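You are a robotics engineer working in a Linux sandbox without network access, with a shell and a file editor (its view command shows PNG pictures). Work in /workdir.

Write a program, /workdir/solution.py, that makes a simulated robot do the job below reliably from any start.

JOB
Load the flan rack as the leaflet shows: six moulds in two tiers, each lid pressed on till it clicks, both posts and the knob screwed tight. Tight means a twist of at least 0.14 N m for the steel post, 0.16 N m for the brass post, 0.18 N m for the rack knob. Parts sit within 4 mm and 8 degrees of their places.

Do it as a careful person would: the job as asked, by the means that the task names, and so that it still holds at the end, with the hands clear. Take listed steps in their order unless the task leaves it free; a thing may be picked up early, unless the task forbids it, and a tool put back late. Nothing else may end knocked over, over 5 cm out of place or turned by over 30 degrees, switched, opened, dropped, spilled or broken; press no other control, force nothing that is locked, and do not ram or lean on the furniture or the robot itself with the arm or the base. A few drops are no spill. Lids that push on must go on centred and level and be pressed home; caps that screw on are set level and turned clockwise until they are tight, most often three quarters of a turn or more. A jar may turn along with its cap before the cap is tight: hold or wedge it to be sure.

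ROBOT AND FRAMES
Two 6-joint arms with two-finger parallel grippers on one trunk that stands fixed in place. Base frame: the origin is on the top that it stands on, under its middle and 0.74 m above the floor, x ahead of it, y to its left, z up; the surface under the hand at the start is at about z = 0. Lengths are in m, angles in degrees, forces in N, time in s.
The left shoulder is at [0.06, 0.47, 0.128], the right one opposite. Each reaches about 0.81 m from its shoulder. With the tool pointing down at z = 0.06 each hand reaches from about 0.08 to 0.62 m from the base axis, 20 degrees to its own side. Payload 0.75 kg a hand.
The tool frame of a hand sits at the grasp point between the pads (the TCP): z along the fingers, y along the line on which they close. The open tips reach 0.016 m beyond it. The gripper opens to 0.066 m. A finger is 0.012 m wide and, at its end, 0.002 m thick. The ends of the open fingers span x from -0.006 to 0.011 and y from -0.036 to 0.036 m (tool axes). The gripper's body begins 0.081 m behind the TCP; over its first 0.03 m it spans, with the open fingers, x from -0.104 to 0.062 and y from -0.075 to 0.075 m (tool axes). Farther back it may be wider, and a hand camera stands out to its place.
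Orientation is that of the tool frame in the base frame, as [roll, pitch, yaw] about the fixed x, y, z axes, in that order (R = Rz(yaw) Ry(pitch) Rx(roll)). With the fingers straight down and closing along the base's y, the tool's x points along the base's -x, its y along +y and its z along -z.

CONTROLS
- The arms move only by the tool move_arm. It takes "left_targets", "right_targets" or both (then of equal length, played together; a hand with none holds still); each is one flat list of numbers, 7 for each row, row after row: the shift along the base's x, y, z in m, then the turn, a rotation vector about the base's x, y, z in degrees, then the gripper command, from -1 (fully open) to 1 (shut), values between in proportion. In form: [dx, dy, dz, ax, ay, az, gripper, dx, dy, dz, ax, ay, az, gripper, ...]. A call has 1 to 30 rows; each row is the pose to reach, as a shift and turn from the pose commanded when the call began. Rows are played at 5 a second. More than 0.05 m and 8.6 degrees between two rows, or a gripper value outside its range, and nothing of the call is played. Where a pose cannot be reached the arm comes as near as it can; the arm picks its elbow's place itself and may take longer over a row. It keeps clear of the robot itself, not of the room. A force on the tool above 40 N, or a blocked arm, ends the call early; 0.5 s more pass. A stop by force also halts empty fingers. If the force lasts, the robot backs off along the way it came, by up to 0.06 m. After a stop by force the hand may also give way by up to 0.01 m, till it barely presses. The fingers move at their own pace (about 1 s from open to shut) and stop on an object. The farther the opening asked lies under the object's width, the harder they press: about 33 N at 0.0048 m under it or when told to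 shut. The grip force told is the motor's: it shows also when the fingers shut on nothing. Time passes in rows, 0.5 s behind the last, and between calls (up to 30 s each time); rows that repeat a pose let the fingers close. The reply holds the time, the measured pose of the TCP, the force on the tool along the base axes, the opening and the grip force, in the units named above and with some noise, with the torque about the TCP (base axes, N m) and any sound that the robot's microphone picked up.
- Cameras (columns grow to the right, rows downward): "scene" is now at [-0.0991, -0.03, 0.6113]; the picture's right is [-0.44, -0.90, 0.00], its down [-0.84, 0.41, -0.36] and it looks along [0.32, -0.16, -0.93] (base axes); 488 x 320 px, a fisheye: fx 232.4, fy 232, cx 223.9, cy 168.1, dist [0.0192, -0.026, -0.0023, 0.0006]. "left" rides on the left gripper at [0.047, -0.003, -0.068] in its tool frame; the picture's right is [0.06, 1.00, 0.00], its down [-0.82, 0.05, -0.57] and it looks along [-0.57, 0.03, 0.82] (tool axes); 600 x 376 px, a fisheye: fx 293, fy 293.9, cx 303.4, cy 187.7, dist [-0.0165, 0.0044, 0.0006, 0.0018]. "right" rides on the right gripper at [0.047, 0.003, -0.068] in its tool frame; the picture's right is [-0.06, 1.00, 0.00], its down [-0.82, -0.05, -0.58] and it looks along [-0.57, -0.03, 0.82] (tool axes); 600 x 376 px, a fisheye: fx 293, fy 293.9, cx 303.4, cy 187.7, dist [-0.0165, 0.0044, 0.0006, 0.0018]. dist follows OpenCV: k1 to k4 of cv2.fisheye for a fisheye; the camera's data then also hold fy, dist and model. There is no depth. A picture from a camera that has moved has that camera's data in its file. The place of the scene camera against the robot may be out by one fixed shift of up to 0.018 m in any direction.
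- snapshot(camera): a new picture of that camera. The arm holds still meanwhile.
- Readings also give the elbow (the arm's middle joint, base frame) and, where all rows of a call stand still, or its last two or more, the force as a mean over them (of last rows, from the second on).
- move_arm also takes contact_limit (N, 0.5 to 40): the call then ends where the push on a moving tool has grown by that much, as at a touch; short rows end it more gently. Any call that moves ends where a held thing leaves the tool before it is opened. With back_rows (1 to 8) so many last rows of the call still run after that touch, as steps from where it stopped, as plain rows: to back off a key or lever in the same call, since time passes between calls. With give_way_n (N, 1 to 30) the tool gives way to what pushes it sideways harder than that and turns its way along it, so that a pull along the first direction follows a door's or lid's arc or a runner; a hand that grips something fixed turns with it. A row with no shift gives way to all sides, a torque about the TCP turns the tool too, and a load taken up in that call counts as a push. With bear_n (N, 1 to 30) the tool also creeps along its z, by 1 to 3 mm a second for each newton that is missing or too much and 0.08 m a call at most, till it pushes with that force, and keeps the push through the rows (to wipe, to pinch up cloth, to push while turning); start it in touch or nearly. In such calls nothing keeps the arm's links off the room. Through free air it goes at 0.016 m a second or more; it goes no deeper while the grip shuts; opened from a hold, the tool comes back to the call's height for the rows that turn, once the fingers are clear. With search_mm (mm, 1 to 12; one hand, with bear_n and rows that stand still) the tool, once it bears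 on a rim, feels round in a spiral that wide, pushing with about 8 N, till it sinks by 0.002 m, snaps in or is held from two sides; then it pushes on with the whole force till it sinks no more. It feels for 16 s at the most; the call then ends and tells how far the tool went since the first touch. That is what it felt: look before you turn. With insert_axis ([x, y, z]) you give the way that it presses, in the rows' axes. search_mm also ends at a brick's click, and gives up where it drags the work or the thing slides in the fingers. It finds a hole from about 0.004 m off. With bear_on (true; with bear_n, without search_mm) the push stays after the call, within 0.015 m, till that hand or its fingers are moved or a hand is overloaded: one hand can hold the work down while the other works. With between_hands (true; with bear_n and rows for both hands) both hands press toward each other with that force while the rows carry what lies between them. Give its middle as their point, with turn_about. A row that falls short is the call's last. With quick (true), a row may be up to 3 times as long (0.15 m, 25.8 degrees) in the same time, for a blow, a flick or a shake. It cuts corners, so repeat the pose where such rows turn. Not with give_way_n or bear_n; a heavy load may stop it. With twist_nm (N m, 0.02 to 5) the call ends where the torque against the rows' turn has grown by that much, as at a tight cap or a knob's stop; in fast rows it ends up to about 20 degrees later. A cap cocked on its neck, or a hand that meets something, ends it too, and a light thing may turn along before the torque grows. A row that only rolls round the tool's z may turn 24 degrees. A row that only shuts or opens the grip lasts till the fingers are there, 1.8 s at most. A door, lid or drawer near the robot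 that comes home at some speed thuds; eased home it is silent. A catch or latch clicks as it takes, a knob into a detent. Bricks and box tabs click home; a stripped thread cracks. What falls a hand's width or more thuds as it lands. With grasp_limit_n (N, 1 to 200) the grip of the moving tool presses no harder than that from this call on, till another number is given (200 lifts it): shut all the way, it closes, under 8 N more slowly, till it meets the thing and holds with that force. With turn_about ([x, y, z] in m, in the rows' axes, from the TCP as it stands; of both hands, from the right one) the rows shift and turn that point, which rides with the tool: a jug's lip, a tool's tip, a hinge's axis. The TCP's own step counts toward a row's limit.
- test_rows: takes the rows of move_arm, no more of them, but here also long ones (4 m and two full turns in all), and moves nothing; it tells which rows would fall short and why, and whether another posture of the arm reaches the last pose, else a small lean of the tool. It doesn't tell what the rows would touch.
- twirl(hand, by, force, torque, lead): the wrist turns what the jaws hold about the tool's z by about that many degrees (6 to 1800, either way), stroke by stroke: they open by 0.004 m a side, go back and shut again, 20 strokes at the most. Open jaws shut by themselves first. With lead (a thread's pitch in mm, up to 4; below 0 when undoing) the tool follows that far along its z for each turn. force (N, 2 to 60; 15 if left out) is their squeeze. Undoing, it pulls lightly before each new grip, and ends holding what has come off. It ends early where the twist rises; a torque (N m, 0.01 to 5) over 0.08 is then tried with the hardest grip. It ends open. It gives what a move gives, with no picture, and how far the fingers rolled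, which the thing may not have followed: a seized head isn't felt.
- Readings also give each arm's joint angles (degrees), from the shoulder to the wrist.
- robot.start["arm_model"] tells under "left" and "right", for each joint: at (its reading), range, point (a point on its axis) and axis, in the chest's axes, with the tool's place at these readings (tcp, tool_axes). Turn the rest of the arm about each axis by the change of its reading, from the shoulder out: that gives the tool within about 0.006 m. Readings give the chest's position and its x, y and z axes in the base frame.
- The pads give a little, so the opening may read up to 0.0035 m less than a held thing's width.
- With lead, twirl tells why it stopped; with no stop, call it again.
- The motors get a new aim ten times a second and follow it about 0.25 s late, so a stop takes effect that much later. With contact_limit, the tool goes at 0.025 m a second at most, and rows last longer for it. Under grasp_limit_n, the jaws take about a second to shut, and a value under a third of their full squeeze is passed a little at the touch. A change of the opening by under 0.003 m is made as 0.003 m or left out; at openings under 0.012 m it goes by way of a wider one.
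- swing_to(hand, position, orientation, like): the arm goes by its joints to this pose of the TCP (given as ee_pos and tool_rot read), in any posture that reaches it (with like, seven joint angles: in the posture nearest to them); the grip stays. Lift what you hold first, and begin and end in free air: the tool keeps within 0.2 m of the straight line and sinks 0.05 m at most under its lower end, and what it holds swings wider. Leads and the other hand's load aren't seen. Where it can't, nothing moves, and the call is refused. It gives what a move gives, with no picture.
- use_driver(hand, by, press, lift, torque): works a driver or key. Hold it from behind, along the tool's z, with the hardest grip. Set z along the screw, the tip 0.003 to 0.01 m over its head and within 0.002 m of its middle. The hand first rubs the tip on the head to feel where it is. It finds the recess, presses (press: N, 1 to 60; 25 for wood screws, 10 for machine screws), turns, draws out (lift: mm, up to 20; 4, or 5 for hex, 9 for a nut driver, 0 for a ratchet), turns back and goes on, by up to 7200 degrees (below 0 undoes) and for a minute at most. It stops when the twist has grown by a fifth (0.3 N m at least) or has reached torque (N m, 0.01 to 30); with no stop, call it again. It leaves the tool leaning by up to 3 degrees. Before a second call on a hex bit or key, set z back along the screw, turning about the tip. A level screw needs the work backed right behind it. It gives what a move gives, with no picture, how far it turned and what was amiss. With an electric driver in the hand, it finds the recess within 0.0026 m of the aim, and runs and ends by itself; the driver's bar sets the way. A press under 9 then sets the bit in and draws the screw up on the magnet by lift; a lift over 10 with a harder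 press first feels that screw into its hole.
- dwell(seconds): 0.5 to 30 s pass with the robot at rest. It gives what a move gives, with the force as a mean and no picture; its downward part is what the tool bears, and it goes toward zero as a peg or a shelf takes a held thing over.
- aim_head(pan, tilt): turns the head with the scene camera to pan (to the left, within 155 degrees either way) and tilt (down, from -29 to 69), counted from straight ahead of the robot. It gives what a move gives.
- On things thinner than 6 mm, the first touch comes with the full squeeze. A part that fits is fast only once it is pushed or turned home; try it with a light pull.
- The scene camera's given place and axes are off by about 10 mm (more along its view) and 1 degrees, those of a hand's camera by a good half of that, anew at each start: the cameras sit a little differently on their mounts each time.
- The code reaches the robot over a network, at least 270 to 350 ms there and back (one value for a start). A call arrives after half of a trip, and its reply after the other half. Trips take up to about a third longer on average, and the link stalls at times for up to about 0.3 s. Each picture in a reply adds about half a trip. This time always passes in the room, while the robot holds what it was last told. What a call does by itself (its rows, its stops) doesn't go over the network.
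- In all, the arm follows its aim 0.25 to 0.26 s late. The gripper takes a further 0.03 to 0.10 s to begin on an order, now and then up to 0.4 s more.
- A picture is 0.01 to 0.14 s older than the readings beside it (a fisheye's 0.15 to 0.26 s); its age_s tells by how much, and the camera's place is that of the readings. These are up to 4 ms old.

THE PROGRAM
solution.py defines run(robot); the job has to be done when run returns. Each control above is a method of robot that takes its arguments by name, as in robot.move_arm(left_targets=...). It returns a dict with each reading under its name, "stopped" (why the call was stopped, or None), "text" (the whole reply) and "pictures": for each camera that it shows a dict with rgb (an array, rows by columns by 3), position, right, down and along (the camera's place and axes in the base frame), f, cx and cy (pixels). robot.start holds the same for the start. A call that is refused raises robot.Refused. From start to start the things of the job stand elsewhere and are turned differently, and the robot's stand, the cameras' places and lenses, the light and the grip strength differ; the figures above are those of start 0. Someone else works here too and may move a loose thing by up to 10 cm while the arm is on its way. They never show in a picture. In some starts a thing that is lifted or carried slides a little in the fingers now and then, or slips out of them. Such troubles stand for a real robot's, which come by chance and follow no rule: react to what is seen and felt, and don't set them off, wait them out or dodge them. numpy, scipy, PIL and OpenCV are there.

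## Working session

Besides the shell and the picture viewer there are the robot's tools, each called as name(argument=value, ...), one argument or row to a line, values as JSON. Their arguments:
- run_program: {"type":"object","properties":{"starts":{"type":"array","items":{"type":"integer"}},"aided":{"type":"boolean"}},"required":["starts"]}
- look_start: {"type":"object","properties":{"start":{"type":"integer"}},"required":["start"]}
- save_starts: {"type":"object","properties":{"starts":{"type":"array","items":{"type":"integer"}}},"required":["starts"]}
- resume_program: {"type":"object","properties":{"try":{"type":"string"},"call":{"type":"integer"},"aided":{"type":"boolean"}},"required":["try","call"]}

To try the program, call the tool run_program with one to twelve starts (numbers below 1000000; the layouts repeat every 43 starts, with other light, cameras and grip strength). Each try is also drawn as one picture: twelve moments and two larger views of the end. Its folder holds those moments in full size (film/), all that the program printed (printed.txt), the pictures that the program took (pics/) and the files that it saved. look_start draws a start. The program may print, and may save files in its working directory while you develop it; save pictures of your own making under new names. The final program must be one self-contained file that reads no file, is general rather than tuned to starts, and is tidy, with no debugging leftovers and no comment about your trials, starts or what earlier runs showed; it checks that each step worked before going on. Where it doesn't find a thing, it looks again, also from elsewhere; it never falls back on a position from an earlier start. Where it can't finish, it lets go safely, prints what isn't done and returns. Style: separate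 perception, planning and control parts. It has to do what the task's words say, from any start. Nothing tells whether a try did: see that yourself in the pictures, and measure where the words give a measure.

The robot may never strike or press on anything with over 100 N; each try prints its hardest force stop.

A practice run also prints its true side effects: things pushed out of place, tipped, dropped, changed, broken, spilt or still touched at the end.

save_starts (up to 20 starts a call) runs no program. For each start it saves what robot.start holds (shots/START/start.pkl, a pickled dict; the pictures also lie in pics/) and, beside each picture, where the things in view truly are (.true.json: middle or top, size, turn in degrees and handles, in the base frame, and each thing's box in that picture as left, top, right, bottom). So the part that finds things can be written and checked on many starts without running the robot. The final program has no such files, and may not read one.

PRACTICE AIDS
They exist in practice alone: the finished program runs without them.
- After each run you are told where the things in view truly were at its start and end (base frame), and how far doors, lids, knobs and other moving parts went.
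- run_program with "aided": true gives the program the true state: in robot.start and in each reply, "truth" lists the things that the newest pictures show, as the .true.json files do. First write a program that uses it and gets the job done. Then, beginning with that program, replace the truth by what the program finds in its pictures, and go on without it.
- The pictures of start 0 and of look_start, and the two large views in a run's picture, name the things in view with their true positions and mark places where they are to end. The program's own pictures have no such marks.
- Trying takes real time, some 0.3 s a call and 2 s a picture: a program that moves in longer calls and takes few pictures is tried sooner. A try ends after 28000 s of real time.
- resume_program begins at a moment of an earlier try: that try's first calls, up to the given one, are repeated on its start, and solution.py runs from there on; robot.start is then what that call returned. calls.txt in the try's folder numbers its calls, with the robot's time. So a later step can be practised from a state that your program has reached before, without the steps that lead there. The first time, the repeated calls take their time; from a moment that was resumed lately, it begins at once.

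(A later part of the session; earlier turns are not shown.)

```bash
cd /workdir && ls && wc -l src/*.py dev/*.py && cp -r src my/src_022 && cat src/a_geometry.py src/e_plan.py
```

```text
dev
my
pics
runs
shots
solution.py
src
start0
   178 src/a_geometry.py
   157 src/b_picture.py
   338 src/c_parts.py
   433 src/d_search.py
   222 src/e_plan.py
   282 src/f_arm.py
   575 src/g_job.py
    31 dev/drop_test.py
    30 dev/e1.py
    42 dev/e2.py
   158 dev/e3.py
   224 dev/e4.py
    54 dev/e5.py
    27 dev/e_fine.py
   173 dev/harness.py
    30 dev/kin.py
    44 dev/press_test.py
    43 dev/press_test2.py
   137 dev/tmp_parts.py
    58 dev/vis.py
    39 dev/x0.py
  3275 total
"""Load the flan rack: two tiers of three lidded moulds, two posts, shelf, cover and knob.

The file has five parts: geometry, perception, planning, control and the job itself.
Poses are 4 x 4 matrices in the robot's base frame; lengths are in m, angles in rad.
"""
from collections import namedtuple
from functools import partial
from itertools import product

import cv2
import numpy as np
from scipy.ndimage import gaussian_filter1d, maximum_filter1d
from scipy.optimize import least_squares
from scipy.spatial.transform import Rotation

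# ======================================================================================
# Geometry
# ======================================================================================
MM = 0.001
DEG = np.pi / 180
UP = np.array([0.0, 0.0, 1.0])


class Trouble(Exception):
    """A step did not work."""


def rot(vector):
    return cv2.Rodrigues(np.array(vector, float))[0]


def rotvec(matrix):
    return Rotation.from_matrix(matrix).as_rotvec()


def pose(position=(0, 0, 0), rotation=None):
    frame = np.eye(4)
    frame[:3, 3] = position
    if rotation is not None:
        frame[:3, :3] = rotation
    return frame


def inverse(frame):
    return pose(-frame[:3, :3].T @ frame[:3, 3], frame[:3, :3].T)


def apply(frame, points):
    return np.asarray(points) @ frame[:3, :3].T + frame[:3, 3]


def nudged(frame, step):
    """The frame shifted by step[:3] and turned about its own origin by step[3:]."""
    return pose(frame[:3, 3] + step[:3], rot(step[3:]) @ frame[:3, :3])


def step_between(start, end):
    return np.r_[end[:3, 3] - start[:3, 3], rotvec(end[:3, :3] @ start[:3, :3].T)]


def raised(frame, height):
    return pose(frame[:3, 3] + height * UP, frame[:3, :3])


def upright(position, yaw=0.0):
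    return pose(position, rot(yaw * UP))


def yaw_of(frame):
    return np.arctan2(frame[1, 0] - frame[0, 1], frame[0, 0] + frame[1, 1])


def tilt_of(frame):
    return np.arccos(np.clip(frame[2, 2], -1, 1))


def wrap(angle, period=2 * np.pi):
    return (angle + period / 2) % period - period / 2


def heading(angle):
    return np.stack([np.cos(angle), np.sin(angle), 0 * angle], -1)


def flat_distance(a, b):
    return np.hypot(a[0] - b[0], a[1] - b[1])


def span(half, step):
    count = int(round(half / step))
    return np.arange(-count, count + 1) * step


def turned(frame, yaw):
    """The frame turned about its own z."""
    return frame @ upright((0, 0, 0), yaw)


def tool_rotation(yaw, lean=0.0):
    """Fingers down, the camera looking toward yaw, the tips leaning that way by lean."""
    return rot(yaw * UP) @ rot([0, -lean, 0]) @ np.diag([-1.0, 1.0, -1.0])


def tool_yaw(tool):
    return yaw_of(tool[:3, :3] @ tool_rotation(0))


class Kinematics:
    """The six moving joints of one arm, from the robot's own arm model.

    swing and spin tell which way the first joint turns about the vertical, and the last about the tool's z.
    """

    JOINTS = [0, 1, 3, 4, 5, 6]
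    STRAIGHTEST = 14 * DEG

    def __init__(self, model, chest):
        def pick(key):
            return np.array(model[key], float)[self.JOINTS]
        self.home = pick('at') * DEG
        self.points = pick('point') + chest
        self.axes = pick('axis') / np.linalg.norm(pick('axis'), axis=1)[:, None]
        self.low, self.high = pick('range').T * DEG
        axes = Rotation.from_matrix(np.array(model['tool_axes']).T).as_matrix()
        self.tool = pose(np.array(model['tcp']) + chest, axes)
        self.axes[5] = axes[:, 2] * np.sign(self.axes[5] @ axes[:, 2])
        self.points[5] = self.tool[:3, 3]
        self.shoulder = self.points[1]
        self.swing, self.spin = np.sign(self.axes[0, 2]), np.sign(self.axes[5] @ axes[:, 2])
        self.wrist = np.r_[apply(inverse(self.tool), self.points[4]), 1]
        self.longest = self.stretch(self.forward(np.r_[self.home[:2], self.STRAIGHTEST, self.home[3:]]))

    def chain(self, q):
        """The tool's pose and its Jacobian."""
        turn, shift, points, axes = np.eye(3), np.zeros(3), [], []
        for axis, point, angle in zip(self.axes, self.points, q - self.home):
            points.append(turn @ point + shift)
            axes.append(turn @ axis)
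            turn = turn @ rot(axis * angle)
            shift = points[-1] - turn @ point
        tool = pose(shift, turn) @ self.tool
        return tool, np.vstack([np.cross(axes, tool[:3, 3] - points).T, np.array(axes).T])

    def forward(self, q):
        return self.chain(q)[0]

    def stretch(self, tools):
        """How far from the shoulder the wrist is at these tool poses."""
        return np.linalg.norm((tools @ self.wrist)[..., :3] - self.shoulder, axis=-1)

    def bends(self, tools):
        """By how much the wrist is bent at these poses; negative where the forearm has to roll over for it."""
        upper, fore = (np.linalg.norm(np.cross(self.points[k] - self.points[2], self.axes[2])) for k in (1, 4))
        wrists, length = tools @ self.wrist, self.stretch(tools)
        slope = np.arcsin((wrists[:, 2] - self.shoulder[2]) / length) - np.arccos(
            np.minimum((fore ** 2 + length ** 2 - upper ** 2) / (2 * fore * length), 1))
        ahead, up = (tools[:, :3, 2] * heading(self.azimuth(wrists.T))).sum(1), tools[:, 2, 2]
        along, down = ahead * np.cos(slope) + up * np.sin(slope), ahead * np.sin(slope) - up * np.cos(slope)
        return np.arccos(np.clip(along, -1, 1)) * np.sign(down + 0.1)

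    def azimuth(self, point):
        return np.arctan2(point[1] - self.shoulder[1], point[0] - self.shoulder[0])

    def roll(self, tool):
        """How far the camera looks away from the direction in which the arm reaches."""
        return wrap(tool_yaw(tool) - self.azimuth(tool @ self.wrist))

    def solve(self, target, seed):
        """Joint angles near the seed that give this pose, or None."""
        q = np.array(seed, float)
        for _ in range(25):
            tool, jacobian = self.chain(q)
            error = step_between(tool, target)
            if np.abs(error).max() < 1e-6:
                return q
            change = np.linalg.solve(jacobian.T @ jacobian + 1e-7 * np.eye(6), jacobian.T @ error)
            q += change * min(1.0, 0.5 / np.abs(change).max())
        return None


# ======================================================================================
# Planning
# ======================================================================================
# Obstacles are upright cylinders, one to a row: x, y, radius, top, and how much they count.
# A Move is the way in which one arm takes a thing to a target: grasp is the tool's pose in the
# thing's frame, and turn is by how much the thing ends turned against the target's frame.
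Move = namedtuple('Move', 'cost arm thing grasp turn')
COMFORT = 13 * MM
HOVER = 14 * MM
STAGING_COST, SHUNNING_COST = 45, 200
TRUNK = np.array([[0, 0, TRUNK_RADIUS + 5 * MM, 1.0, 1]])


def part_obstacles(things):
    return np.reshape([[x, y, radius, z + radius * np.sin(tilt_of(frame)), 1]
                       for frame, radius, low, high in solids_of(things)
                       for x, y, z in apply(frame, np.linspace(high * UP, low * UP, 5 if lies(frame) else 1))], (-1, 5))


def ground_obstacles(ground):
    """Foreign things are of unknown height: they are taken to rise steeply from their outline."""
    depth, places = depth_in(ground.foreign)[::8, ::8], TABLE.points[::8, ::8]
    keep = (depth > 6 * MM) & (depth < 0.16) & (flat_distance(places.T, (0, 0)).T > TRUNK_RADIUS + 40 * MM)
    rows = np.ones(keep.sum())
    return np.vstack([TRUNK, np.c_[places[keep][:, :2], 9 * MM * rows, np.maximum(1.75 * depth[keep], 0.11), 0.1 * rows]])


def hand_points(gap):
    """Points round the wrist, and on the underside of the fingers, the gripper's body, its outrigger and its camera."""
    points = [40 * MM * heading(np.arange(8) * 45 * DEG) - height * UP for height in (0.13, 0.17, 0.21)]
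    for side in (1, -1):
        front, back, outer_back, outer_front = finger_corners(gap, side, np.arange(0, 97, 8) * MM)
        points += [front, back, *np.linspace(outer_back, outer_front, 4)]
    for first, last, half, z in ((-40, 40, 75, -81), (-110, -50, 35, -95), (34, 64, 17, -62)):
        xs, ys = np.linspace(first, last, (last - first) // 14 + 2), np.linspace(-half, half, half // 7 + 2)
        points.append(np.array(list(product(xs, ys, [z]))) * MM)
    return np.vstack(points)


def load_points(kind, hold):
    return apply(hold, np.vstack([radius * heading(np.arange(0, 2 * np.pi, 12 * MM / max(radius, 15 * MM))) + end * UP
                                  for radius, *ends in kind.solids for end in ends]))


def spacings(tools, points, obstacles, margin):
    """For each pose, point and nearby obstacle: how far beside and how far above it the point is."""
    at = (points @ tools[:, :3, :3].transpose(0, 2, 1) + tools[:, None, :3, 3]).astype(np.float32)
    away = np.linalg.norm(tools[:, None, :2, 3] - obstacles[:, :2], axis=2).min(0) - obstacles[:, 2]
    widest = np.linalg.norm(at[..., :2] - tools[:, None, :2, 3], axis=2).max()
    near = obstacles[(away < widest + margin) & (obstacles[:, 3] + margin > at[..., 2].min())].astype(np.float32)
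    beside = np.hypot(at[..., 0, None] - near[:, 0], at[..., 1, None] - near[:, 1]) - near[:, 2]
    return beside, at[..., 2, None] - near[:, 3], near[:, 4]


def lift_needed(tools, points, obstacles, margin):
    beside, above, _ = spacings(tools, points, obstacles, margin + 5 * MM)
    return np.where(beside < margin, margin + 5 * MM - above, 0).max((1, 2), initial=0)


def pose_costs(kin, tools, points, obstacles, rise):
    """How awkward it is to work at each pose: crowded, stretched or twisted; infinite if out of reach."""
    spare = kin.longest - np.maximum(kin.stretch(tools), kin.stretch(pose(rise * UP) @ tools))
    rolls = np.abs([kin.roll(tool) for tool in tools])
    wrists = (tools @ kin.wrist)[:, :2] - kin.shoulder[:2]
    nearest = np.clip(-wrists @ kin.shoulder[:2] / (wrists ** 2).sum(1), 0, 1)[:, None] * wrists + kin.shoulder[:2]
    usable = (spare > 2 * MM) & (rolls < 150 * DEG) & (np.linalg.norm(nearest, axis=1) > TRUNK_RADIUS + 50 * MM)
    strains = np.maximum(np.abs(kin.bends(tools) - 68 * DEG) - 36 * DEG, 0)
    costs = 0.1 * (np.maximum(22 * MM - spare, 0) / MM) ** 2 + (rolls / (30 * DEG)) ** 2 + (strains / (2 * DEG)) ** 2
    usable &= strains < 16 * DEG
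    costs[~usable] = np.inf
    if usable.any():
        beside, above, weights = spacings(tools[usable], points, obstacles, COMFORT)
        costs[usable] += (np.maximum(COMFORT - np.maximum(beside, above).min(1), 0) / MM) ** 2 @ weights
    return costs


def resemblance(tools, others):
    """For each pose, how many of the others are much like it."""
    others = np.reshape(others, (-1, 4, 4))
    near = np.linalg.norm(tools[:, None, :3, 3] - others[:, :3, 3], axis=2) < 20 * MM
    return (near & (np.einsum('aij,bij->ab', tools[:, :3, :3], others[:, :3, :3]) > 1 + 2 * np.cos(25 * DEG))).sum(1)


def grasp_of(kind, yaw, lean):
    """The tool's pose in the part's frame. What is to be screwed is taken on the wrist's axis."""
    rotation, tip = tool_rotation(yaw, lean), TIP * [not kind.twist, 1, 1]
    return pose((kind.tips + 6 * MM * abs(np.sin(lean))) * UP - rotation @ tip, rotation)


def plan_righting(arm, thing, target, obstacles):
    """The hand leans one way to take a lying thing, and the other way to stand it up."""
    kind, turns, moves = thing.kind, np.arange(36) * 10 * DEG, []
    points, pads = hand_points(kind.opening), TIP - 0.22 * kind.width * UP
    for rotation in (tool_rotation(0, kind.prone - 32 * DEG), tool_rotation(np.pi, 40 * DEG - kind.prone)):
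        grasp = pose((kind.tips + 7 * MM) * UP - rotation @ pads, rotation)
        take, puts = (thing.pose @ grasp)[None], np.array([turned(target, turn) @ grasp for turn in turns])
        costs = (pose_costs(arm.kin, take, points, obstacles, kind.tips + 22 * MM)
                 + pose_costs(arm.kin, puts, points, obstacles, kind.clear) + SHUNNING_COST * resemblance(take, arm.shunned))
        if np.isfinite(costs.min()):
            moves.append(Move(costs.min(), arm, thing, grasp, turns[costs.argmin()]))
    return cheapest(moves)


def plan_move(arm, thing, target, obstacles, into_seat):
    """The least awkward way for this arm to take the thing to the target; None if there is none."""
    if lies(thing.pose):
        return plan_righting(arm, thing, target, obstacles)
    kind, yaws = thing.kind, np.arange(36) * 10 * DEG
    points, alike = hand_points(kind.opening), max(round(kind.period / (10 * DEG)), 1)
    rise = max(kind.clear, kind.entry + 6 * MM if into_seat else 0)
    most = 0 if into_seat and kind.twist else kind.lean
    best = None
    for lean in sorted(span(most, 4 * DEG), key=abs):
        extra = abs(lean) / DEG * (3 if lean > 0 else 4)
        if lean < -16.1 * DEG or (best and extra >= best.cost):
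            continue
        grasps = np.array([grasp_of(kind, yaw, lean) for yaw in yaws])
        take, put = (pose_costs(arm.kin, frame @ grasps, points, obstacles, height).reshape(-1, alike)
                     for frame, height in ((thing.pose, kind.clear + 15 * MM), (target, rise)))
        take += SHUNNING_COST * resemblance(thing.pose @ grasps, arm.shunned).reshape(-1, alike)
        costs = take.min(0) + put.min(0) + extra
        k = costs.argmin()
        if costs[k] < (best.cost if best else np.inf):
            taken, laid = take[:, k].argmin() * alike + k, put[:, k].argmin() * alike + k
            best = Move(costs[k], arm, thing, grasps[taken], yaws[laid] - yaws[taken])
    return best


def cheapest(moves):
    return min(filter(None, moves), key=lambda move: move.cost, default=None)


def free_spots(ground, things, kind, centres, within):
    """Some roomy places on the bare table, within this distance of all the centres if may be."""
    room = depth_in(ground.wood) + 20 * MM
    for x, y, radius, top, _ in np.vstack([TRUNK, part_obstacles(things)]):
        room = np.minimum(room, TABLE.distances((x, y)) - radius - min(top, 0.15) / 4)
    too_far = np.max([np.maximum(TABLE.distances(centre) - within, 0) for centre in centres], axis=0)
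    usable = (depth_in(ground.wood) > kind.radius + 8 * MM) & (room > kind.radius + 5 * MM)
    return [upright(spot) for spot in peaks(usable * (1 + np.minimum(room, 0.075) - too_far), TABLE, 30 * MM, 6, 0)]


def viewpoint(kin, thing, tool, obstacles):
    """A pose from which the camera sees the thing well, turned like the given one if it can be."""
    kind, azimuth = thing.kind, kin.azimuth(thing.position)
    ahead = TIP + [-0.25 * kind.radius, 0, max(35 * MM, 1.25 * kind.radius)]
    for rotation in [tool[:3, :3]] + [tool_rotation(azimuth, lean * DEG) for lean in range(0, 50, 8)]:
        view = pose(thing.extent[1] - rotation @ ahead, rotation)
        view = raised(view, lift_needed(view[None], hand_points(FULL_GAP), obstacles, 6 * MM)[0])
        if kin.stretch(view) < kin.longest - 3 * MM and abs(kin.roll(view)) < 160 * DEG:
            return view
    raise Trouble('there is no place from which to see the %s' % kind.name)


def between(kin, start, end, pace, bulge=0.0, split=1):
    """Poses one row apart from start to end, easing off at the end; split divides each row.

    The hand turns the way round that the wrist allows; bulge bends the way to the left.
    """
    turn = kin.roll(end) - kin.roll(start) + wrap(kin.azimuth(end @ kin.wrist) - kin.azimuth(start @ kin.wrist))
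    shift = end[:3, 3] - start[:3, 3]
    rest = rotvec(rot(-turn * UP) @ end[:3, :3] @ start[:3, :3].T)
    side = np.cross(UP, shift) / (np.hypot(*shift[:2]) + 1e-9)
    count = int(np.ceil(max(np.hypot(np.linalg.norm(shift), np.pi * bulge) / pace,
                            np.hypot(turn / 6.5, np.linalg.norm(rest) / 5) / DEG, 1e-3)))
    parts = np.r_[np.arange(count), [count - 0.4, count - 0.1] if count > 1 else [], count] / count
    parts = np.interp(np.arange((len(parts) - 1) * split + 1) / split, np.arange(len(parts)), parts)
    return np.array([pose(start[:3, 3] + part * shift + bulge * np.sin(np.pi * part) * side,
                          rot(part * turn * UP) @ rot(part * rest) @ start[:3, :3]) for part in parts])


def route(kin, start, goal, points, obstacles, pace=28 * MM):
    """Poses that lead up, over or round the obstacles as low as may be, and down to the goal."""
    bulges = (0, 0.05, -0.05, 0.1, -0.1, 0.15, -0.15) if flat_distance(start[:3, 3], goal[:3, 3]) > 0.06 else (0,)
    for margin in (15 * MM, 9 * MM, 4 * MM, MM):
        best, best_cost = None, np.inf
        for bulge in bulges:
            if 2 * abs(bulge) > best_cost:
                break
            fine = between(kin, start, goal, pace, bulge, split=3)
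            lifts = lift_needed(fine, points, obstacles, margin)
            tools, rows = fine[::3], np.arange(len(fine[::3]))
            needs = tools[:, 2, 3] + maximum_filter1d(lifts, 5)[::3]
            heights = (needs - pace * np.abs(rows[:, None] - rows)).max(1)
            heights = np.minimum(np.maximum.accumulate(heights), np.maximum.accumulate(heights[::-1])[::-1])
            cost = 2 * abs(bulge) + 4 * (heights.max() - tools[:, 2, 3].max())
            tools[:, 2, 3] = heights
            if cost < best_cost and kin.stretch(tools).max() < kin.longest:
                best, best_cost = tools, cost
        if best is not None:
            return [*between(kin, start, best[0], pace)[1:], *best[1:], *between(kin, best[-1], goal, pace)[1:]]
    raise Trouble('there is no way past the things on the table')


def waypoints(start, goal):
    """A hand that is to turn first comes near upright, and leans far over only once it has arrived."""
    if np.linalg.norm(step_between(start, goal)[3:]) < 20 * DEG:
        return [goal]
    return [pose(tool[:3, 3], tool_rotation(tool_yaw(tool), -0.35 * np.arcsin(tool[2, 0])))
            for tool in (start, goal) if tilt_of(-tool) > 36 * DEG] + [goal]


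def overview_poses(kin, variant):
    """Poses from which a hand's camera sees its half of the table; each variant has others."""
    side = np.sign(kin.shoulder[1])
    ahead, outward, turn = [(0, 0, 0), (0.025, 0.02, -8), (-0.01, -0.02, 8)][variant % 3]
    return [pose([x + ahead, side * (y + outward), 0.25], tool_rotation(side * (yaw + turn) * DEG, lean * DEG))
            for x, y, yaw, lean in ((0.33, 0.4, 0, 0), (0.42, 0.3, 0, 8), (0.35, 0.1, 0, 10), (0.25, 0.09, 0, 0),
                                    (0.28, 0.25, 0, 0), (0.17, 0.17, 0, -8), (0.13, 0.23, -165, -4),
                                    (0.11, 0.31, 0, -12), (0.2, 0.42, 0, 0))]


def calibration_poses(kin, place):
    rotations = [tool_rotation(kin.azimuth(place) + yaw * DEG, lean * DEG)
                 for yaw, lean in ((0, 8), (70, 0), (0, -10), (-70, 0), (0, 20))]
    return [pose(place + BASE_TOP * UP - rotation @ [-25 * MM, 0, 0.13], rotation) for rotation in rotations]


def park_pose(kin):
    return pose([0.22, 0.37 * np.sign(kin.shoulder[1]), 0.24], tool_rotation(0))
```

```bash
cd /workdir && cat src/f_arm.py
```

```text
# ======================================================================================
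# Control: one arm
# ======================================================================================
SHOULDER, WRIST_ROLL = np.eye(6)[[1, 5]]


class Arm:
    """Moves one arm, allowing for its joints' friction and sag and for errors in its readings.

    q is what the joints read and aim what their motors were told. A joint comes to rest short
    of its aim by its friction, its sag and a remainder, the bias, which is learnt on the way;
    lead is that part of the aim which makes up for friction.
    hold is the pose of the held thing in the tool's frame; shunned lists grasps that have failed.
    """

    FRICTION = np.array([0.27, 0.66, 0.5, 0.15, 0.17, 0.4]) * DEG
    SAG = np.array([0, 2.3, 2.1, 0, 0, 0]) * DEG
    STIFFNESS = np.array([43, 265, 227, 10, 37, 10])
    ROLL_RANGE = 162 * DEG
    SNUG = 0.07

    def __init__(self, robot, side):
        self.robot, self.side = robot, side
        self.kin = Kinematics(robot.start['arm_model'][side], np.array(robot.start['chest position']))
        self.offsets, self.grip = np.zeros(6), -1.0
        self.held = self.hold = None
        self.sounds, self.idle_twists, self.shunned = [], [], []
        self.read(robot.start)
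        self.mount = inverse(self.tool) @ Picture(robot.start['pictures'][side]).pose
        self.guess_aim()

    def read(self, reply):
        def value(name):
            return np.array(reply[self.side + '_' + name], float)
        seed = value('joint angles')[Kinematics.JOINTS] * DEG
        turn = Rotation.from_euler('xyz', value('tool_rot'), degrees=True).as_matrix()
        exact = self.kin.solve(pose(value('ee_pos'), turn), seed)
        self.q = seed if exact is None or np.abs(exact - seed).max() > 0.3 * DEG else exact
        self.gap, self.squeeze = float(value('finger_gap')), float(value('grip_force'))
        self.twist = -value('wrist_torque') @ turn[:, 2]
        if reply.get('heard'):
            self.sounds.append(str(reply['heard']))

    @property
    def tool(self):
        return self.kin.forward(self.q + self.offsets)

    def points(self):
        """Points on the hand and on what it holds, in the tool's frame."""
        hand = hand_points(max(self.gap, FULL_GAP * (1 - self.grip) / 2))
        return np.vstack([hand, load_points(self.held.kind, self.hold)]) if self.held else hand

    def pin(self, picture):
        """Give one of this arm's pictures its camera's pose by the present calibration."""
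        tool = self.kin.forward(picture.joints + self.offsets)
        picture.pose = tool @ self.mount
        hide_fingers(picture, tool, picture.gap)
        return picture

    def look(self):
        data = self.robot.snapshot(camera=self.side)['pictures'][self.side]
        return self.pin(Picture(data, self.side, self.q, self.gap))

    def sag(self, q):
        return -self.kin.chain(q)[1][2] * self.SAG

    def lag(self):
        return self.aim + self.sag(self.q) - self.q

    def guess_aim(self):
        """After a call that moved the motors' aim by itself, take it to lie where the arm rests."""
        self.aim, self.bias, self.lead, self.aim_known = self.q - self.sag(self.q), np.zeros(6), np.zeros(6), False

    def relax(self):
        """Aim the motors at where the arm is, so that it presses on nothing."""
        aim, self.lead = self.q - self.sag(self.q), np.zeros(6)
        if self.aim_known:
            return self.play([aim + self.bias])
        target = self.kin.forward(aim)
        angles = Rotation.from_matrix(target[:3, :3]).as_euler('xyz', degrees=True)
        try:
            self.read(self.robot.swing_to(hand=self.side, position=target[:3, 3].tolist(),
                                          orientation=angles.tolist(), like=np.insert(aim / DEG, 2, 0).tolist()))
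        except self.robot.Refused:
            return
        self.aim, self.bias, self.aim_known = aim, np.zeros(6), True

    def send(self, steps, aim, **options):
        """Play rows of shifts and turns that end at this aim."""
        rows = np.array([[*step[:3], *step[3:] / DEG, self.grip] for step in steps])
        try:
            reply = self.robot.move_arm(**{self.side + '_targets': rows.ravel().tolist()}, **options)
        except self.robot.Refused as refusal:
            raise Trouble('a move of the %s arm was refused: %s' % (self.side, refusal))
        self.read(reply)
        self.aim = aim
        if reply['stopped'] or 'out of reach' in reply['text']:
            self.guess_aim()
        if reply['stopped']:
            raise Trouble('the %s arm was stopped: %s' % (self.side, reply['stopped']))

    def play(self, aims, **options):
        start = self.kin.forward(self.aim)
        self.send([step_between(start, self.kin.forward(aim)) for aim in aims], aims[-1], **options)

    def posture(self, tool, seed):
        """The joint readings, near the seed, that give this pose."""
        q = self.kin.solve(tool, seed + self.offsets)
        if q is None or q[2] < 0.6 * self.kin.STRAIGHTEST or np.any(
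                (q - self.offsets < self.kin.low + 5 * DEG) | (q - self.offsets > self.kin.high - 5 * DEG)):
            raise Trouble('the %s arm cannot reach there' % self.side)
        return q - self.offsets

    def track(self, postures):
        """Lead each joint through the postures, its aim running ahead by what friction takes.

        A joint that is to stand still keeps its aim, less that lead.
        """
        level, last, aims = self.aim - self.lead + self.sag(self.q), self.q, []
        self.lead = np.zeros(6)
        for q in postures:
            moves = np.abs(q - last) > 0.02 * DEG
            self.lead = np.where(moves, np.sign(q - last) * self.FRICTION, self.lead)
            last, level = np.where(moves, q, last), np.where(moves, q + self.bias, level)
            aims.append(level - self.sag(last) + self.lead)
        self.play(aims)

    def bound_bias(self):
        """The bias, as far as it agrees with where the free arm has come to rest."""
        return np.clip(self.bias, self.lag() - self.FRICTION, self.lag() + self.FRICTION)

    def follow(self, tools, touching=False):
        """Go through poses that are one row apart. Only a way through free air tells the bias."""
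        postures = [self.q]
        for tool in tools:
            postures.append(self.posture(tool, postures[-1]))
        for first in range(1, len(postures), 29):
            start, stretch = self.q, postures[first:first + 29]
            self.track(stretch + stretch[-1:])
            if not touching:
                last_step = stretch[-1] - ([start] * 4 + stretch)[-4]
                sure = (np.abs(last_step) > 0.25 * DEG) & (np.abs(self.q - start) > 0.15 * DEG)
                self.bias = np.where(sure, self.lag() - np.sign(last_step) * self.FRICTION, self.bound_bias())

    def move(self, target, pace=30 * MM, touching=False):
        self.follow(between(self.kin, self.tool, target, pace)[1:], touching)

    def slopes(self, point):
        """How a point that rides with the tool moves with each joint."""
        tool, jacobian = self.kin.chain(self.q + self.offsets)
        return jacobian[:3] + np.cross(jacobian[3:].T, tool[:3, :3] @ point).T

    def wrist_bends(self, point, shift, way):
        """The turns of the wrist's two bending joints that shift a point of the tool so, except along this way."""
        return np.r_[0, 0, 0, np.linalg.solve(np.c_[self.slopes(point)[:, 3:5], way], shift)[:2], 0]

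    def settle(self, target, point=TIP, way=UP, tolerance=0.5 * MM):
        """Bring a point of the tool onto the line that leads this way to its place in the target pose.

        Only the wrist bends for it, since the large joints go by jerks of some millimetres.
        """
        for _ in range(6):
            turns = self.wrist_bends(point, apply(target, point) - apply(self.tool, point), way)
            turns *= np.abs(turns) * np.linalg.norm(self.slopes(point), axis=0) > tolerance
            if not turns.any():
                break
            self.track([self.q + np.clip(turns, -DEG, DEG)] * 2)
            self.bias = self.bound_bias()

    def centre(self, target):
        """Bring the fingers, which are near this pose, closely to it."""
        miss = step_between(self.tool, target)
        if np.linalg.norm(miss[:3]) > 3.5 * MM or np.linalg.norm(miss[3:5]) > DEG:
            self.move(target, 5 * MM)
        self.settle(target)

    def dip_way(self, point):
        """How a point of the tool moves in a dip, for each unit of height."""
        return self.slopes(point)[:, 1] / self.slopes(point)[2, 1]

    def give(self, point, force):
        """How far the shoulder lets a point of the tool yield to this force from below."""
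        return force * self.slopes(point)[2, 1] ** 2 / self.STIFFNESS[1]

    def dip(self, point, rise, short):
        """Raise or lower a point of the tool by the shoulder alone. The other joints stick, so it keeps its line.

        It may end short by so much, where it meets something; if it stops sooner, it is aimed farther.
        """
        slope = self.slopes(point)[2, 1]
        goal = self.q[1] + rise / slope
        for _ in range(3):
            turn, count = SHOULDER * (goal - self.q[1]), int(abs(rise) / (3 * MM)) + 1
            self.track([self.q + turn * min(k + 1, count) / count for k in range(count + 1)])
            if (goal - self.q[1]) * slope * np.sign(rise) < short:
                return
            self.bias = self.bias + SHOULDER * np.clip(goal - self.q[1], -0.4 * DEG, 0.4 * DEG)

    def before_dip(self, target, point, rise):
        """The pose from which a dip by rise leads to the target."""
        q = self.posture(target, self.q) + self.offsets
        return self.kin.forward(q + SHOULDER * rise / self.slopes(point)[2, 1])

    def press(self, force):
        """Come down on what lies just under the finger tips, and bear on it for a moment with about this force.

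        Each joint is aimed on by as much as its share of the force bends it, so that nothing is pushed sideways.
        """
        slopes = self.slopes(TIP)[2]
        rest = np.where(SHOULDER, self.q - self.sag(self.q) + self.bias, self.aim - self.lead)
        touch = rest - SHOULDER * (np.sign(slopes[1]) * self.FRICTION + 3 * MM / slopes[1])
        self.lead = np.zeros(6)
        self.play([touch - share * force * slopes / self.STIFFNESS
                   for share in (0, 0, 0.25, 0.5, 0.75, 1, 1, 1, 1, 0.66, 0.33, 0)] + [rest] * 2)

    def roll_left(self, way):
        """How far the wrist can still roll clockwise (way 1) or back (way -1), seen from above."""
        return self.ROLL_RANGE - way * self.kin.spin * self.aim[5]

    def roll(self, angle):
        count = max(int(np.ceil(abs(angle) / (20 * DEG))), 1)
        axis = self.kin.forward(self.aim)[:3, 2]
        self.send([np.r_[0, 0, 0, axis * angle * k / count] for k in range(1, count + 1)],
                  self.aim + WRIST_ROLL * self.kin.spin * angle)

    def swivel(self, point, angle):
        """Roll clockwise about a point of the tool. The wrist bends to keep it in place; the large joints bear on."""
        place, postures = apply(self.tool, point), [self.q]
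        for _ in range(int(angle / (6 * DEG))):
            q = postures[-1] + WRIST_ROLL * self.kin.spin * 6 * DEG
            postures.append(q + self.wrist_bends(point, place - apply(self.kin.forward(q + self.offsets), point), UP))
        self.lead[:3] = 0
        self.track(postures + postures[-1:])

    def wind(self, goal, stride):
        """Roll clockwise by strides, and in small steps once it goes hard, till the twist has reached the goal.

        It also ends where the fingers slip or the wrist runs out. Gives the twists since the thing has come
        snug, over and above the wrist's own friction.
        """
        twists, gap = [], self.gap
        while len(twists) < 7 and abs(self.gap - gap) < MM and not (len(twists) > 2 and np.mean(twists[-3:]) > goal):
            step = min(stride if not twists else 4 * DEG if twists[-1] < goal else DEG, self.roll_left(1))
            if step < 0.9 * DEG:
                break
            self.roll(step)
            twists.append(self.twist - np.mean(self.idle_twists))
            if np.mean(twists) < self.SNUG:
                self.idle_twists.append(self.twist)
                twists = []
        return twists

    def clicked(self):
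        return any('snap' in sound or 'click' in sound for sound in self.sounds)

    def aim_fingers(self, gap):
        """The fingers go to this gap in the course of the next move."""
        self.grip = 1 - 2 * gap / FULL_GAP

    def open(self, gap, bearing_on=False):
        if not bearing_on:
            self.relax()
        self.aim_fingers(gap)
        self.held = None
        for _ in range(3):
            self.play([self.aim] * 2)
            if self.gap > gap - 4 * MM:
                return
        raise Trouble('the %s hand does not open' % self.side)

    def shut(self, squeeze):
        self.relax()
        self.aim_fingers(0)
        for _ in range(3):
            self.play([self.aim] * 3, grasp_limit_n=squeeze)
            if self.squeeze > 0.6 * min(squeeze, 30):
                return

    def grips(self, kind):
        return self.grip > 0.99 and kind.width - 5 * MM < self.gap < kind.width + 4 * MM
```

```bash
cd /workdir && sed -n 1,300p src/g_job.py
```

```text
# ======================================================================================
# The job
# ======================================================================================
TIER = [MOULD] * 3 + [LID] * 3
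LEAFLET = TIER + [STEEL, SHELF, BRASS] + TIER + [COVER, KNOB]
PATIENCE = 12
STAGING_REACH = 0.53
SURE = 0.35
TWIST_MARGIN = 0.035
THREAD_PLAY = 14 * MM


class Job:
    """Knows where the rack and the loose parts are, and works through the leaflet."""

    def __init__(self, robot):
        self.arms = [Arm(robot, 'left'), Arm(robot, 'right')]
        self.shoulders = [arm.kin.shoulder for arm in self.arms]
        self.rack = self.ground = self.slack = None
        self.loose, self.missed, self.doubts, self.fixed, self.surveys = [], [], [], TRUNK, 0

    # ---------------------------------------------------------------- getting about
    def obstacles(self, without=None):
        things = self.loose + (self.rack.parts if self.rack else [])
        held = [arm.held for arm in self.arms]
        return np.vstack([self.fixed, part_obstacles(t for t in things if t is not without and t not in held)])

    def go(self, arm, goal, avoiding=()):
        for stop in waypoints(arm.tool, goal):
            arm.follow(route(arm.kin, arm.tool, stop, arm.points(), np.vstack([self.obstacles(), *avoiding])))

    def park(self, arm):
        goal = park_pose(arm.kin)
        if np.linalg.norm(step_between(arm.tool, goal)[:3]) > 30 * MM:
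            self.go(arm, goal)

    def travel(self, arm, goal, avoiding=()):
        for other in self.arms:
            if other is not arm:
                self.park(other)
        self.go(arm, goal, avoiding)

    # ---------------------------------------------------------------- finding things
    def overview(self):
        pictures = []
        for arm in self.arms:
            arm.aim_fingers(FULL_GAP)
            for tool in overview_poses(arm.kin, self.surveys):
                self.travel(arm, tool)
                pictures.append(arm.look())
        self.surveys += 1
        return pictures

    def pinned(self, pictures):
        return [arm.pin(picture) for arm in self.arms for picture in pictures if picture.camera == arm.side]

    def circle_plate(self, arm, kind, place):
        """Sightings of a plate from several sides."""
        sightings = []
        for tool in calibration_poses(arm.kin, place):
            if arm.kin.stretch(tool) < arm.kin.longest:
                self.travel(arm, tool)
                picture = arm.look()
                fit = sight_plate(picture, kind, place)
                if fit.support > 0.5:
                    sightings.append((picture.joints, inverse(fit.pose) @ picture.pose))
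                    place = fit.pose[:3, 3] * [1, 1, 0]
        if len(sightings) < 4:
            raise Trouble('the %s does not show well enough' % kind.name)
        return sightings

    def prepare(self):
        """Calibrate the arms, one on the base and one on the shelf, and take stock of the table."""
        pictures = self.overview()
        for arm in self.arms:
            own = [picture for picture in pictures if picture.camera == arm.side]
            arm.mount = finger_mount(own, arm.kin, arm.offsets)
        places = find_plates(self.pinned(pictures))
        arms = sorted(self.arms, key=lambda arm: flat_distance(arm.kin.shoulder, places[0])
                      - flat_distance(arm.kin.shoulder, places[1]))
        plates = [Thing(kind, upright(place)) for kind, place in zip((BASE, SHELF), places)]
        sightings = [self.circle_plate(arm, plate.kind, plate.position) for arm, plate in zip(arms, plates)]
        mounts = [arm.mount for arm in arms]
        for _ in range(2):
            ground = Ground(self.pinned(pictures), plates)
            for arm, plate, seen, mount in zip(arms, plates, sightings, mounts):
                arm.offsets, arm.mount, plate.pose = solve_calibration(
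                    arm.kin, mount, seen, ground.level(plate.position, PLATE_RADIUS))
        base = plates[0]
        second = best_sighting([picture for picture in self.pinned(pictures) if picture.camera == arms[1].side],
                               base.position, partial(sight_plate, kind=BASE, near=base.position))
        if second.support < 0.5:
            raise Trouble('the %s hand does not see the base' % arms[1].side)
        turns = shoulder_errors([arm.kin.shoulder for arm in arms], [base.pose, second.pose])
        for arm, turn in zip(arms, turns):
            arm.offsets[0] += turn * arm.kin.swing
        base.pose = upright(arms[0].kin.shoulder, turns[0]) @ pose(-arms[0].kin.shoulder) @ base.pose
        self.rack = Rack(base)
        self.note_stock(self.pinned(pictures))

    def astray(self):
        """The parts that lie on the rack, but not in their places."""
        return [thing for thing in self.loose if self.rack.bears(thing)]

    def out_of_order(self, thing):
        return self.rack.bears(thing) or lies(thing.pose)

    def note_stock(self, pictures):
        self.ground, found = take_stock(pictures, self.rack.parts + self.astray(), self.shoulders, self.missed)
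        self.loose, self.fixed = self.astray() + found, ground_obstacles(self.ground)

    def survey(self):
        """Look over the whole table again."""
        pictures = self.overview()
        fit = best_sighting(pictures, self.rack.base.position,
                            partial(search_rack, rack=self.rack, blockers=solids_of(self.astray())))
        if not self.astray():
            if fit.support < SURE:
                raise Trouble('the rack is not in view')
            self.rack.move_to(fit.pose)
        self.note_stock(pictures)

    def others(self, thing):
        return solids_of(other for other in self.loose + self.rack.parts if other is not thing)

    def refind(self, arm, thing, within):
        """Update the pose of a loose thing from a new picture."""
        fit = sight_loose(arm.look(), thing, within, self.others(thing), (8 if self.rack.bears(thing) else 0.4) * DEG)
        if fit.support < SURE:
            self.loose.remove(thing)
            self.missed.append(thing)
            raise Trouble('the %s is not where it was seen' % thing.kind.name)
        thing.pose = at_rest(fit.pose)

    def approach(self, move):
        """Look at the thing from near by; tells whether it stands or lies as the move was planned for."""
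        arm, thing, axis = move.arm, move.thing, move.thing.pose[:3, 2]
        arm.aim_fingers(FULL_GAP)
        anywhere_near = part_obstacles([thing]) + [0, 0, 0.1, 0, 0]
        self.travel(arm, viewpoint(arm.kin, thing, thing.pose @ move.grasp, self.obstacles()), [anywhere_near])
        self.refind(arm, thing, 30 * MM)
        return thing.pose[:3, 2] @ axis > np.cos(35 * DEG)

    def see_rack(self, picture, blockers=()):
        """The base's pose as this picture shows it."""
        fit = sight_rack(picture, self.rack, [*blockers, *solids_of(
            thing for thing in self.loose if all(thing is not arm.held for arm in self.arms))])
        if fit.support < SURE:
            raise Trouble('the rack is not where it was seen')
        return fit.pose

    def see_hold(self, arm, picture):
        """Note how the held thing sits in the fingers now; tells whether that shows."""
        fit = sight_held(picture, arm.held.kind, arm.tool, arm.hold)
        if not arm.grips(arm.held.kind):
            raise Trouble('the %s has left the hand' % arm.held.kind.name)
        if fit.support > SURE:
            arm.hold = inverse(arm.tool) @ fit.pose
        return fit.support > SURE

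    def preview(self, move, seat):
        """Look at the seat with the empty hand, turned as it will be when it brings the part."""
        arm, kind = move.arm, move.thing.kind
        arm.aim_fingers(FULL_GAP)
        tool = raised(turned(self.rack.base.pose @ seat, move.turn) @ move.grasp, kind.entry)
        self.hover(arm, tool, lift_needed(tool[None], hand_points(FULL_GAP), self.obstacles(), 4 * MM)[0])
        picture = arm.look()
        self.rack.move_to(self.see_rack(picture))
        if kind is LID:
            mould = self.rack.open_mould()
            fit = locate(picture, MOULD.edges, mould.pose, sigmas(2 * MM, 0.3 * MM, 0.1 * DEG), self.others(mould),
                         (8, 4, 3, 2, 2))
            if fit.support < SURE:
                raise Trouble('the mould that is to get its lid does not show')
            mould.pose = fit.pose

    # ---------------------------------------------------------------- choosing
    def best_move(self, things, target, into_seat):
        return cheapest(plan_move(arm, thing, target, self.obstacles(thing), into_seat)
                        for thing in things for arm in self.arms)

    def rescue(self, thing):
        """The move that puts a part back on the table, upright, and the spot for it."""
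        others, plans = [other for other in self.loose + self.rack.parts if other is not thing], []
        for arm in self.arms:
            spots = free_spots(self.ground, others, thing.kind, [thing.position, arm.kin.shoulder], 0.3)
            plans += [(plan_move(arm, thing, spot, self.obstacles(thing), False), spot)
                      for spot in (spots if lies(thing.pose) else [thing.home])]
        if not any(move for move, _ in plans):
            raise Trouble('neither hand can set the %s right' % thing.kind.name)
        return min(plans, key=lambda plan: plan[0].cost if plan[0] else np.inf)

    def choose(self, kind, target):
        """The next move for a part of this kind, and the spot on the table for it, unless it goes to its seat.

        A part that is astray or lies is set right first; one that the wrong hand reaches is put ready for the other.
        """
        for thing in self.loose:
            if self.out_of_order(thing):
                return self.rescue(thing)
        things = [thing for thing in self.loose if thing.kind is kind]
        things = [thing for thing in things if thing.staged] or things
        if not things:
            self.missed.clear()
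            raise Trouble('no %s is in view' % kind.name)
        direct = self.best_move(things, target, True)
        if direct and (things[0].staged or tilt_of(-direct.grasp) < 9 * DEG):
            return direct, None
        spots = free_spots(self.ground, self.loose + self.rack.parts, kind, self.shoulders, STAGING_REACH)
        second = self.best_move([Thing(kind, spot) for spot in spots], target, True)
        first = second and self.best_move(things, second.thing.pose, False)
        if first and (not direct or first.cost + second.cost + STAGING_COST < direct.cost):
            return first, second.thing.pose
        if not direct:
            raise Trouble('neither hand can bring the %s to its place' % kind.name)
        return direct, None

    # ---------------------------------------------------------------- taking and putting
    def grasp(self, arm, thing, grasp):
        """From over the thing, bring the fingers round it and shut them."""
        kind, tool = thing.kind, thing.pose @ grasp
        arm.shunned.append(tool)
        arm.move(raised(tool, thing.clear - 5 * MM), 10 * MM)
        arm.settle(tool, tolerance=1.5 * MM)
        arm.move(tool, 10 * MM)
        arm.centre(tool)
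        if np.linalg.norm(step_between(arm.tool, tool)[:3]) > 5 * MM:
            raise Trouble('the fingers do not get round the %s' % kind.name)
        arm.hold = inverse(arm.tool) @ thing.pose
        arm.hold[1, 3] -= apply(arm.hold, kind.tips * UP)[1]
        arm.shut(kind.squeeze)
        if not arm.grips(kind):
            raise Trouble('the fingers have not got the %s' % kind.name)
        arm.shunned.pop()

    def take(self, arm, thing, target, into_seat):
        """Pick up the thing that the hand has come near to; gives the move that is to bring it to the target."""
        kind, move = thing.kind, plan_move(arm, thing, target, self.obstacles(thing), into_seat)
        if move is None:
            raise Trouble('the %s is out of reach' % kind.name)
        arm.aim_fingers(kind.opening)
        self.travel(arm, raised(thing.pose @ move.grasp, thing.clear))
        self.refind(arm, thing, 0)
        self.grasp(arm, thing, move.grasp)
        arm.held, thing.home = thing, thing.pose if into_seat else turned(target, move.turn)
        room = kind.tips if lies(thing.pose) else 6 * MM if self.rack.bears(thing) else 0
        arm.move(pose((22 * MM + room) * (UP if lies(thing.pose) else thing.pose[:3, 2])) @ arm.tool, 10 * MM)
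        return move

    def hover(self, arm, tool, height):
        """Go over a pose of the tool, by some way more than the height if the arm reaches there."""
        poses = [raised(tool, height + extra) for extra in (HOVER, 10 * MM, 6 * MM)]
        self.travel(arm, next((p for p in poses if arm.kin.stretch(p) < arm.kin.longest - MM), poses[-1]))

    def release(self, arm, thing):
        """Open the fingers and raise them straight up till they are clear of the thing."""
        arm.open(thing.kind.opening)
        rise = thing.position[2] + thing.kind.height + 8 * MM - apply(arm.tool, TIP)[2]
        if rise > 0:
            arm.move(raised(arm.tool, rise), 10 * MM)

    def lay_down(self, arm):
        """Put the held thing on the table, at its home."""
        thing = arm.held
        self.hover(arm, thing.home @ inverse(arm.hold), 8 * MM)
        self.see_hold(arm, arm.look())
        tool = thing.home @ inverse(arm.hold)
        arm.move(raised(tool, 5 * MM), 6 * MM)
        arm.move(raised(tool, -3 * MM), 2 * MM, touching=True)
        thing.pose = thing.home
        self.release(arm, thing)

    def enter(self, arm, kind, tool, reach):
        """Dip the part in the fingers into the mouth of its seat; tells whether it has gone in.

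        Where it lands on the rim, it is lifted and tried again, first in the same spot, then around it.
        """
        foot, drop = arm.hold[:3, 3], min(kind.entry - kind.rest, 6 * MM)
        mouth = raised(tool, kind.entry)

        def height():
            return apply(arm.tool, foot)[2] - apply(mouth, foot)[2]

        arm.move(arm.before_dip(mouth, foot, 5 * MM), 6 * MM)
        arm.sounds.clear()
        rim, depth = -np.inf, max(arm.give(foot, 9), 7 * MM)
        for shift in [np.zeros(3)] * 2 + list(reach * heading(np.array([0, 180, 120, 300, 60, 240]) * DEG)):
            arm.settle(pose(shift) @ mouth, foot, arm.dip_way(foot))
            arm.dip(foot, -depth - height(), depth + 2 * MM)
            if kind is LID:
                arm.press(10)
            rim = max(rim, height())
            if arm.clicked() or height() < max(-0.5 * drop, rim - 0.7 * drop):
                return True
            arm.dip(foot, 5 * MM - height(), 2.5 * MM)
        return False

    def sink(self, arm, kind, tool):
```

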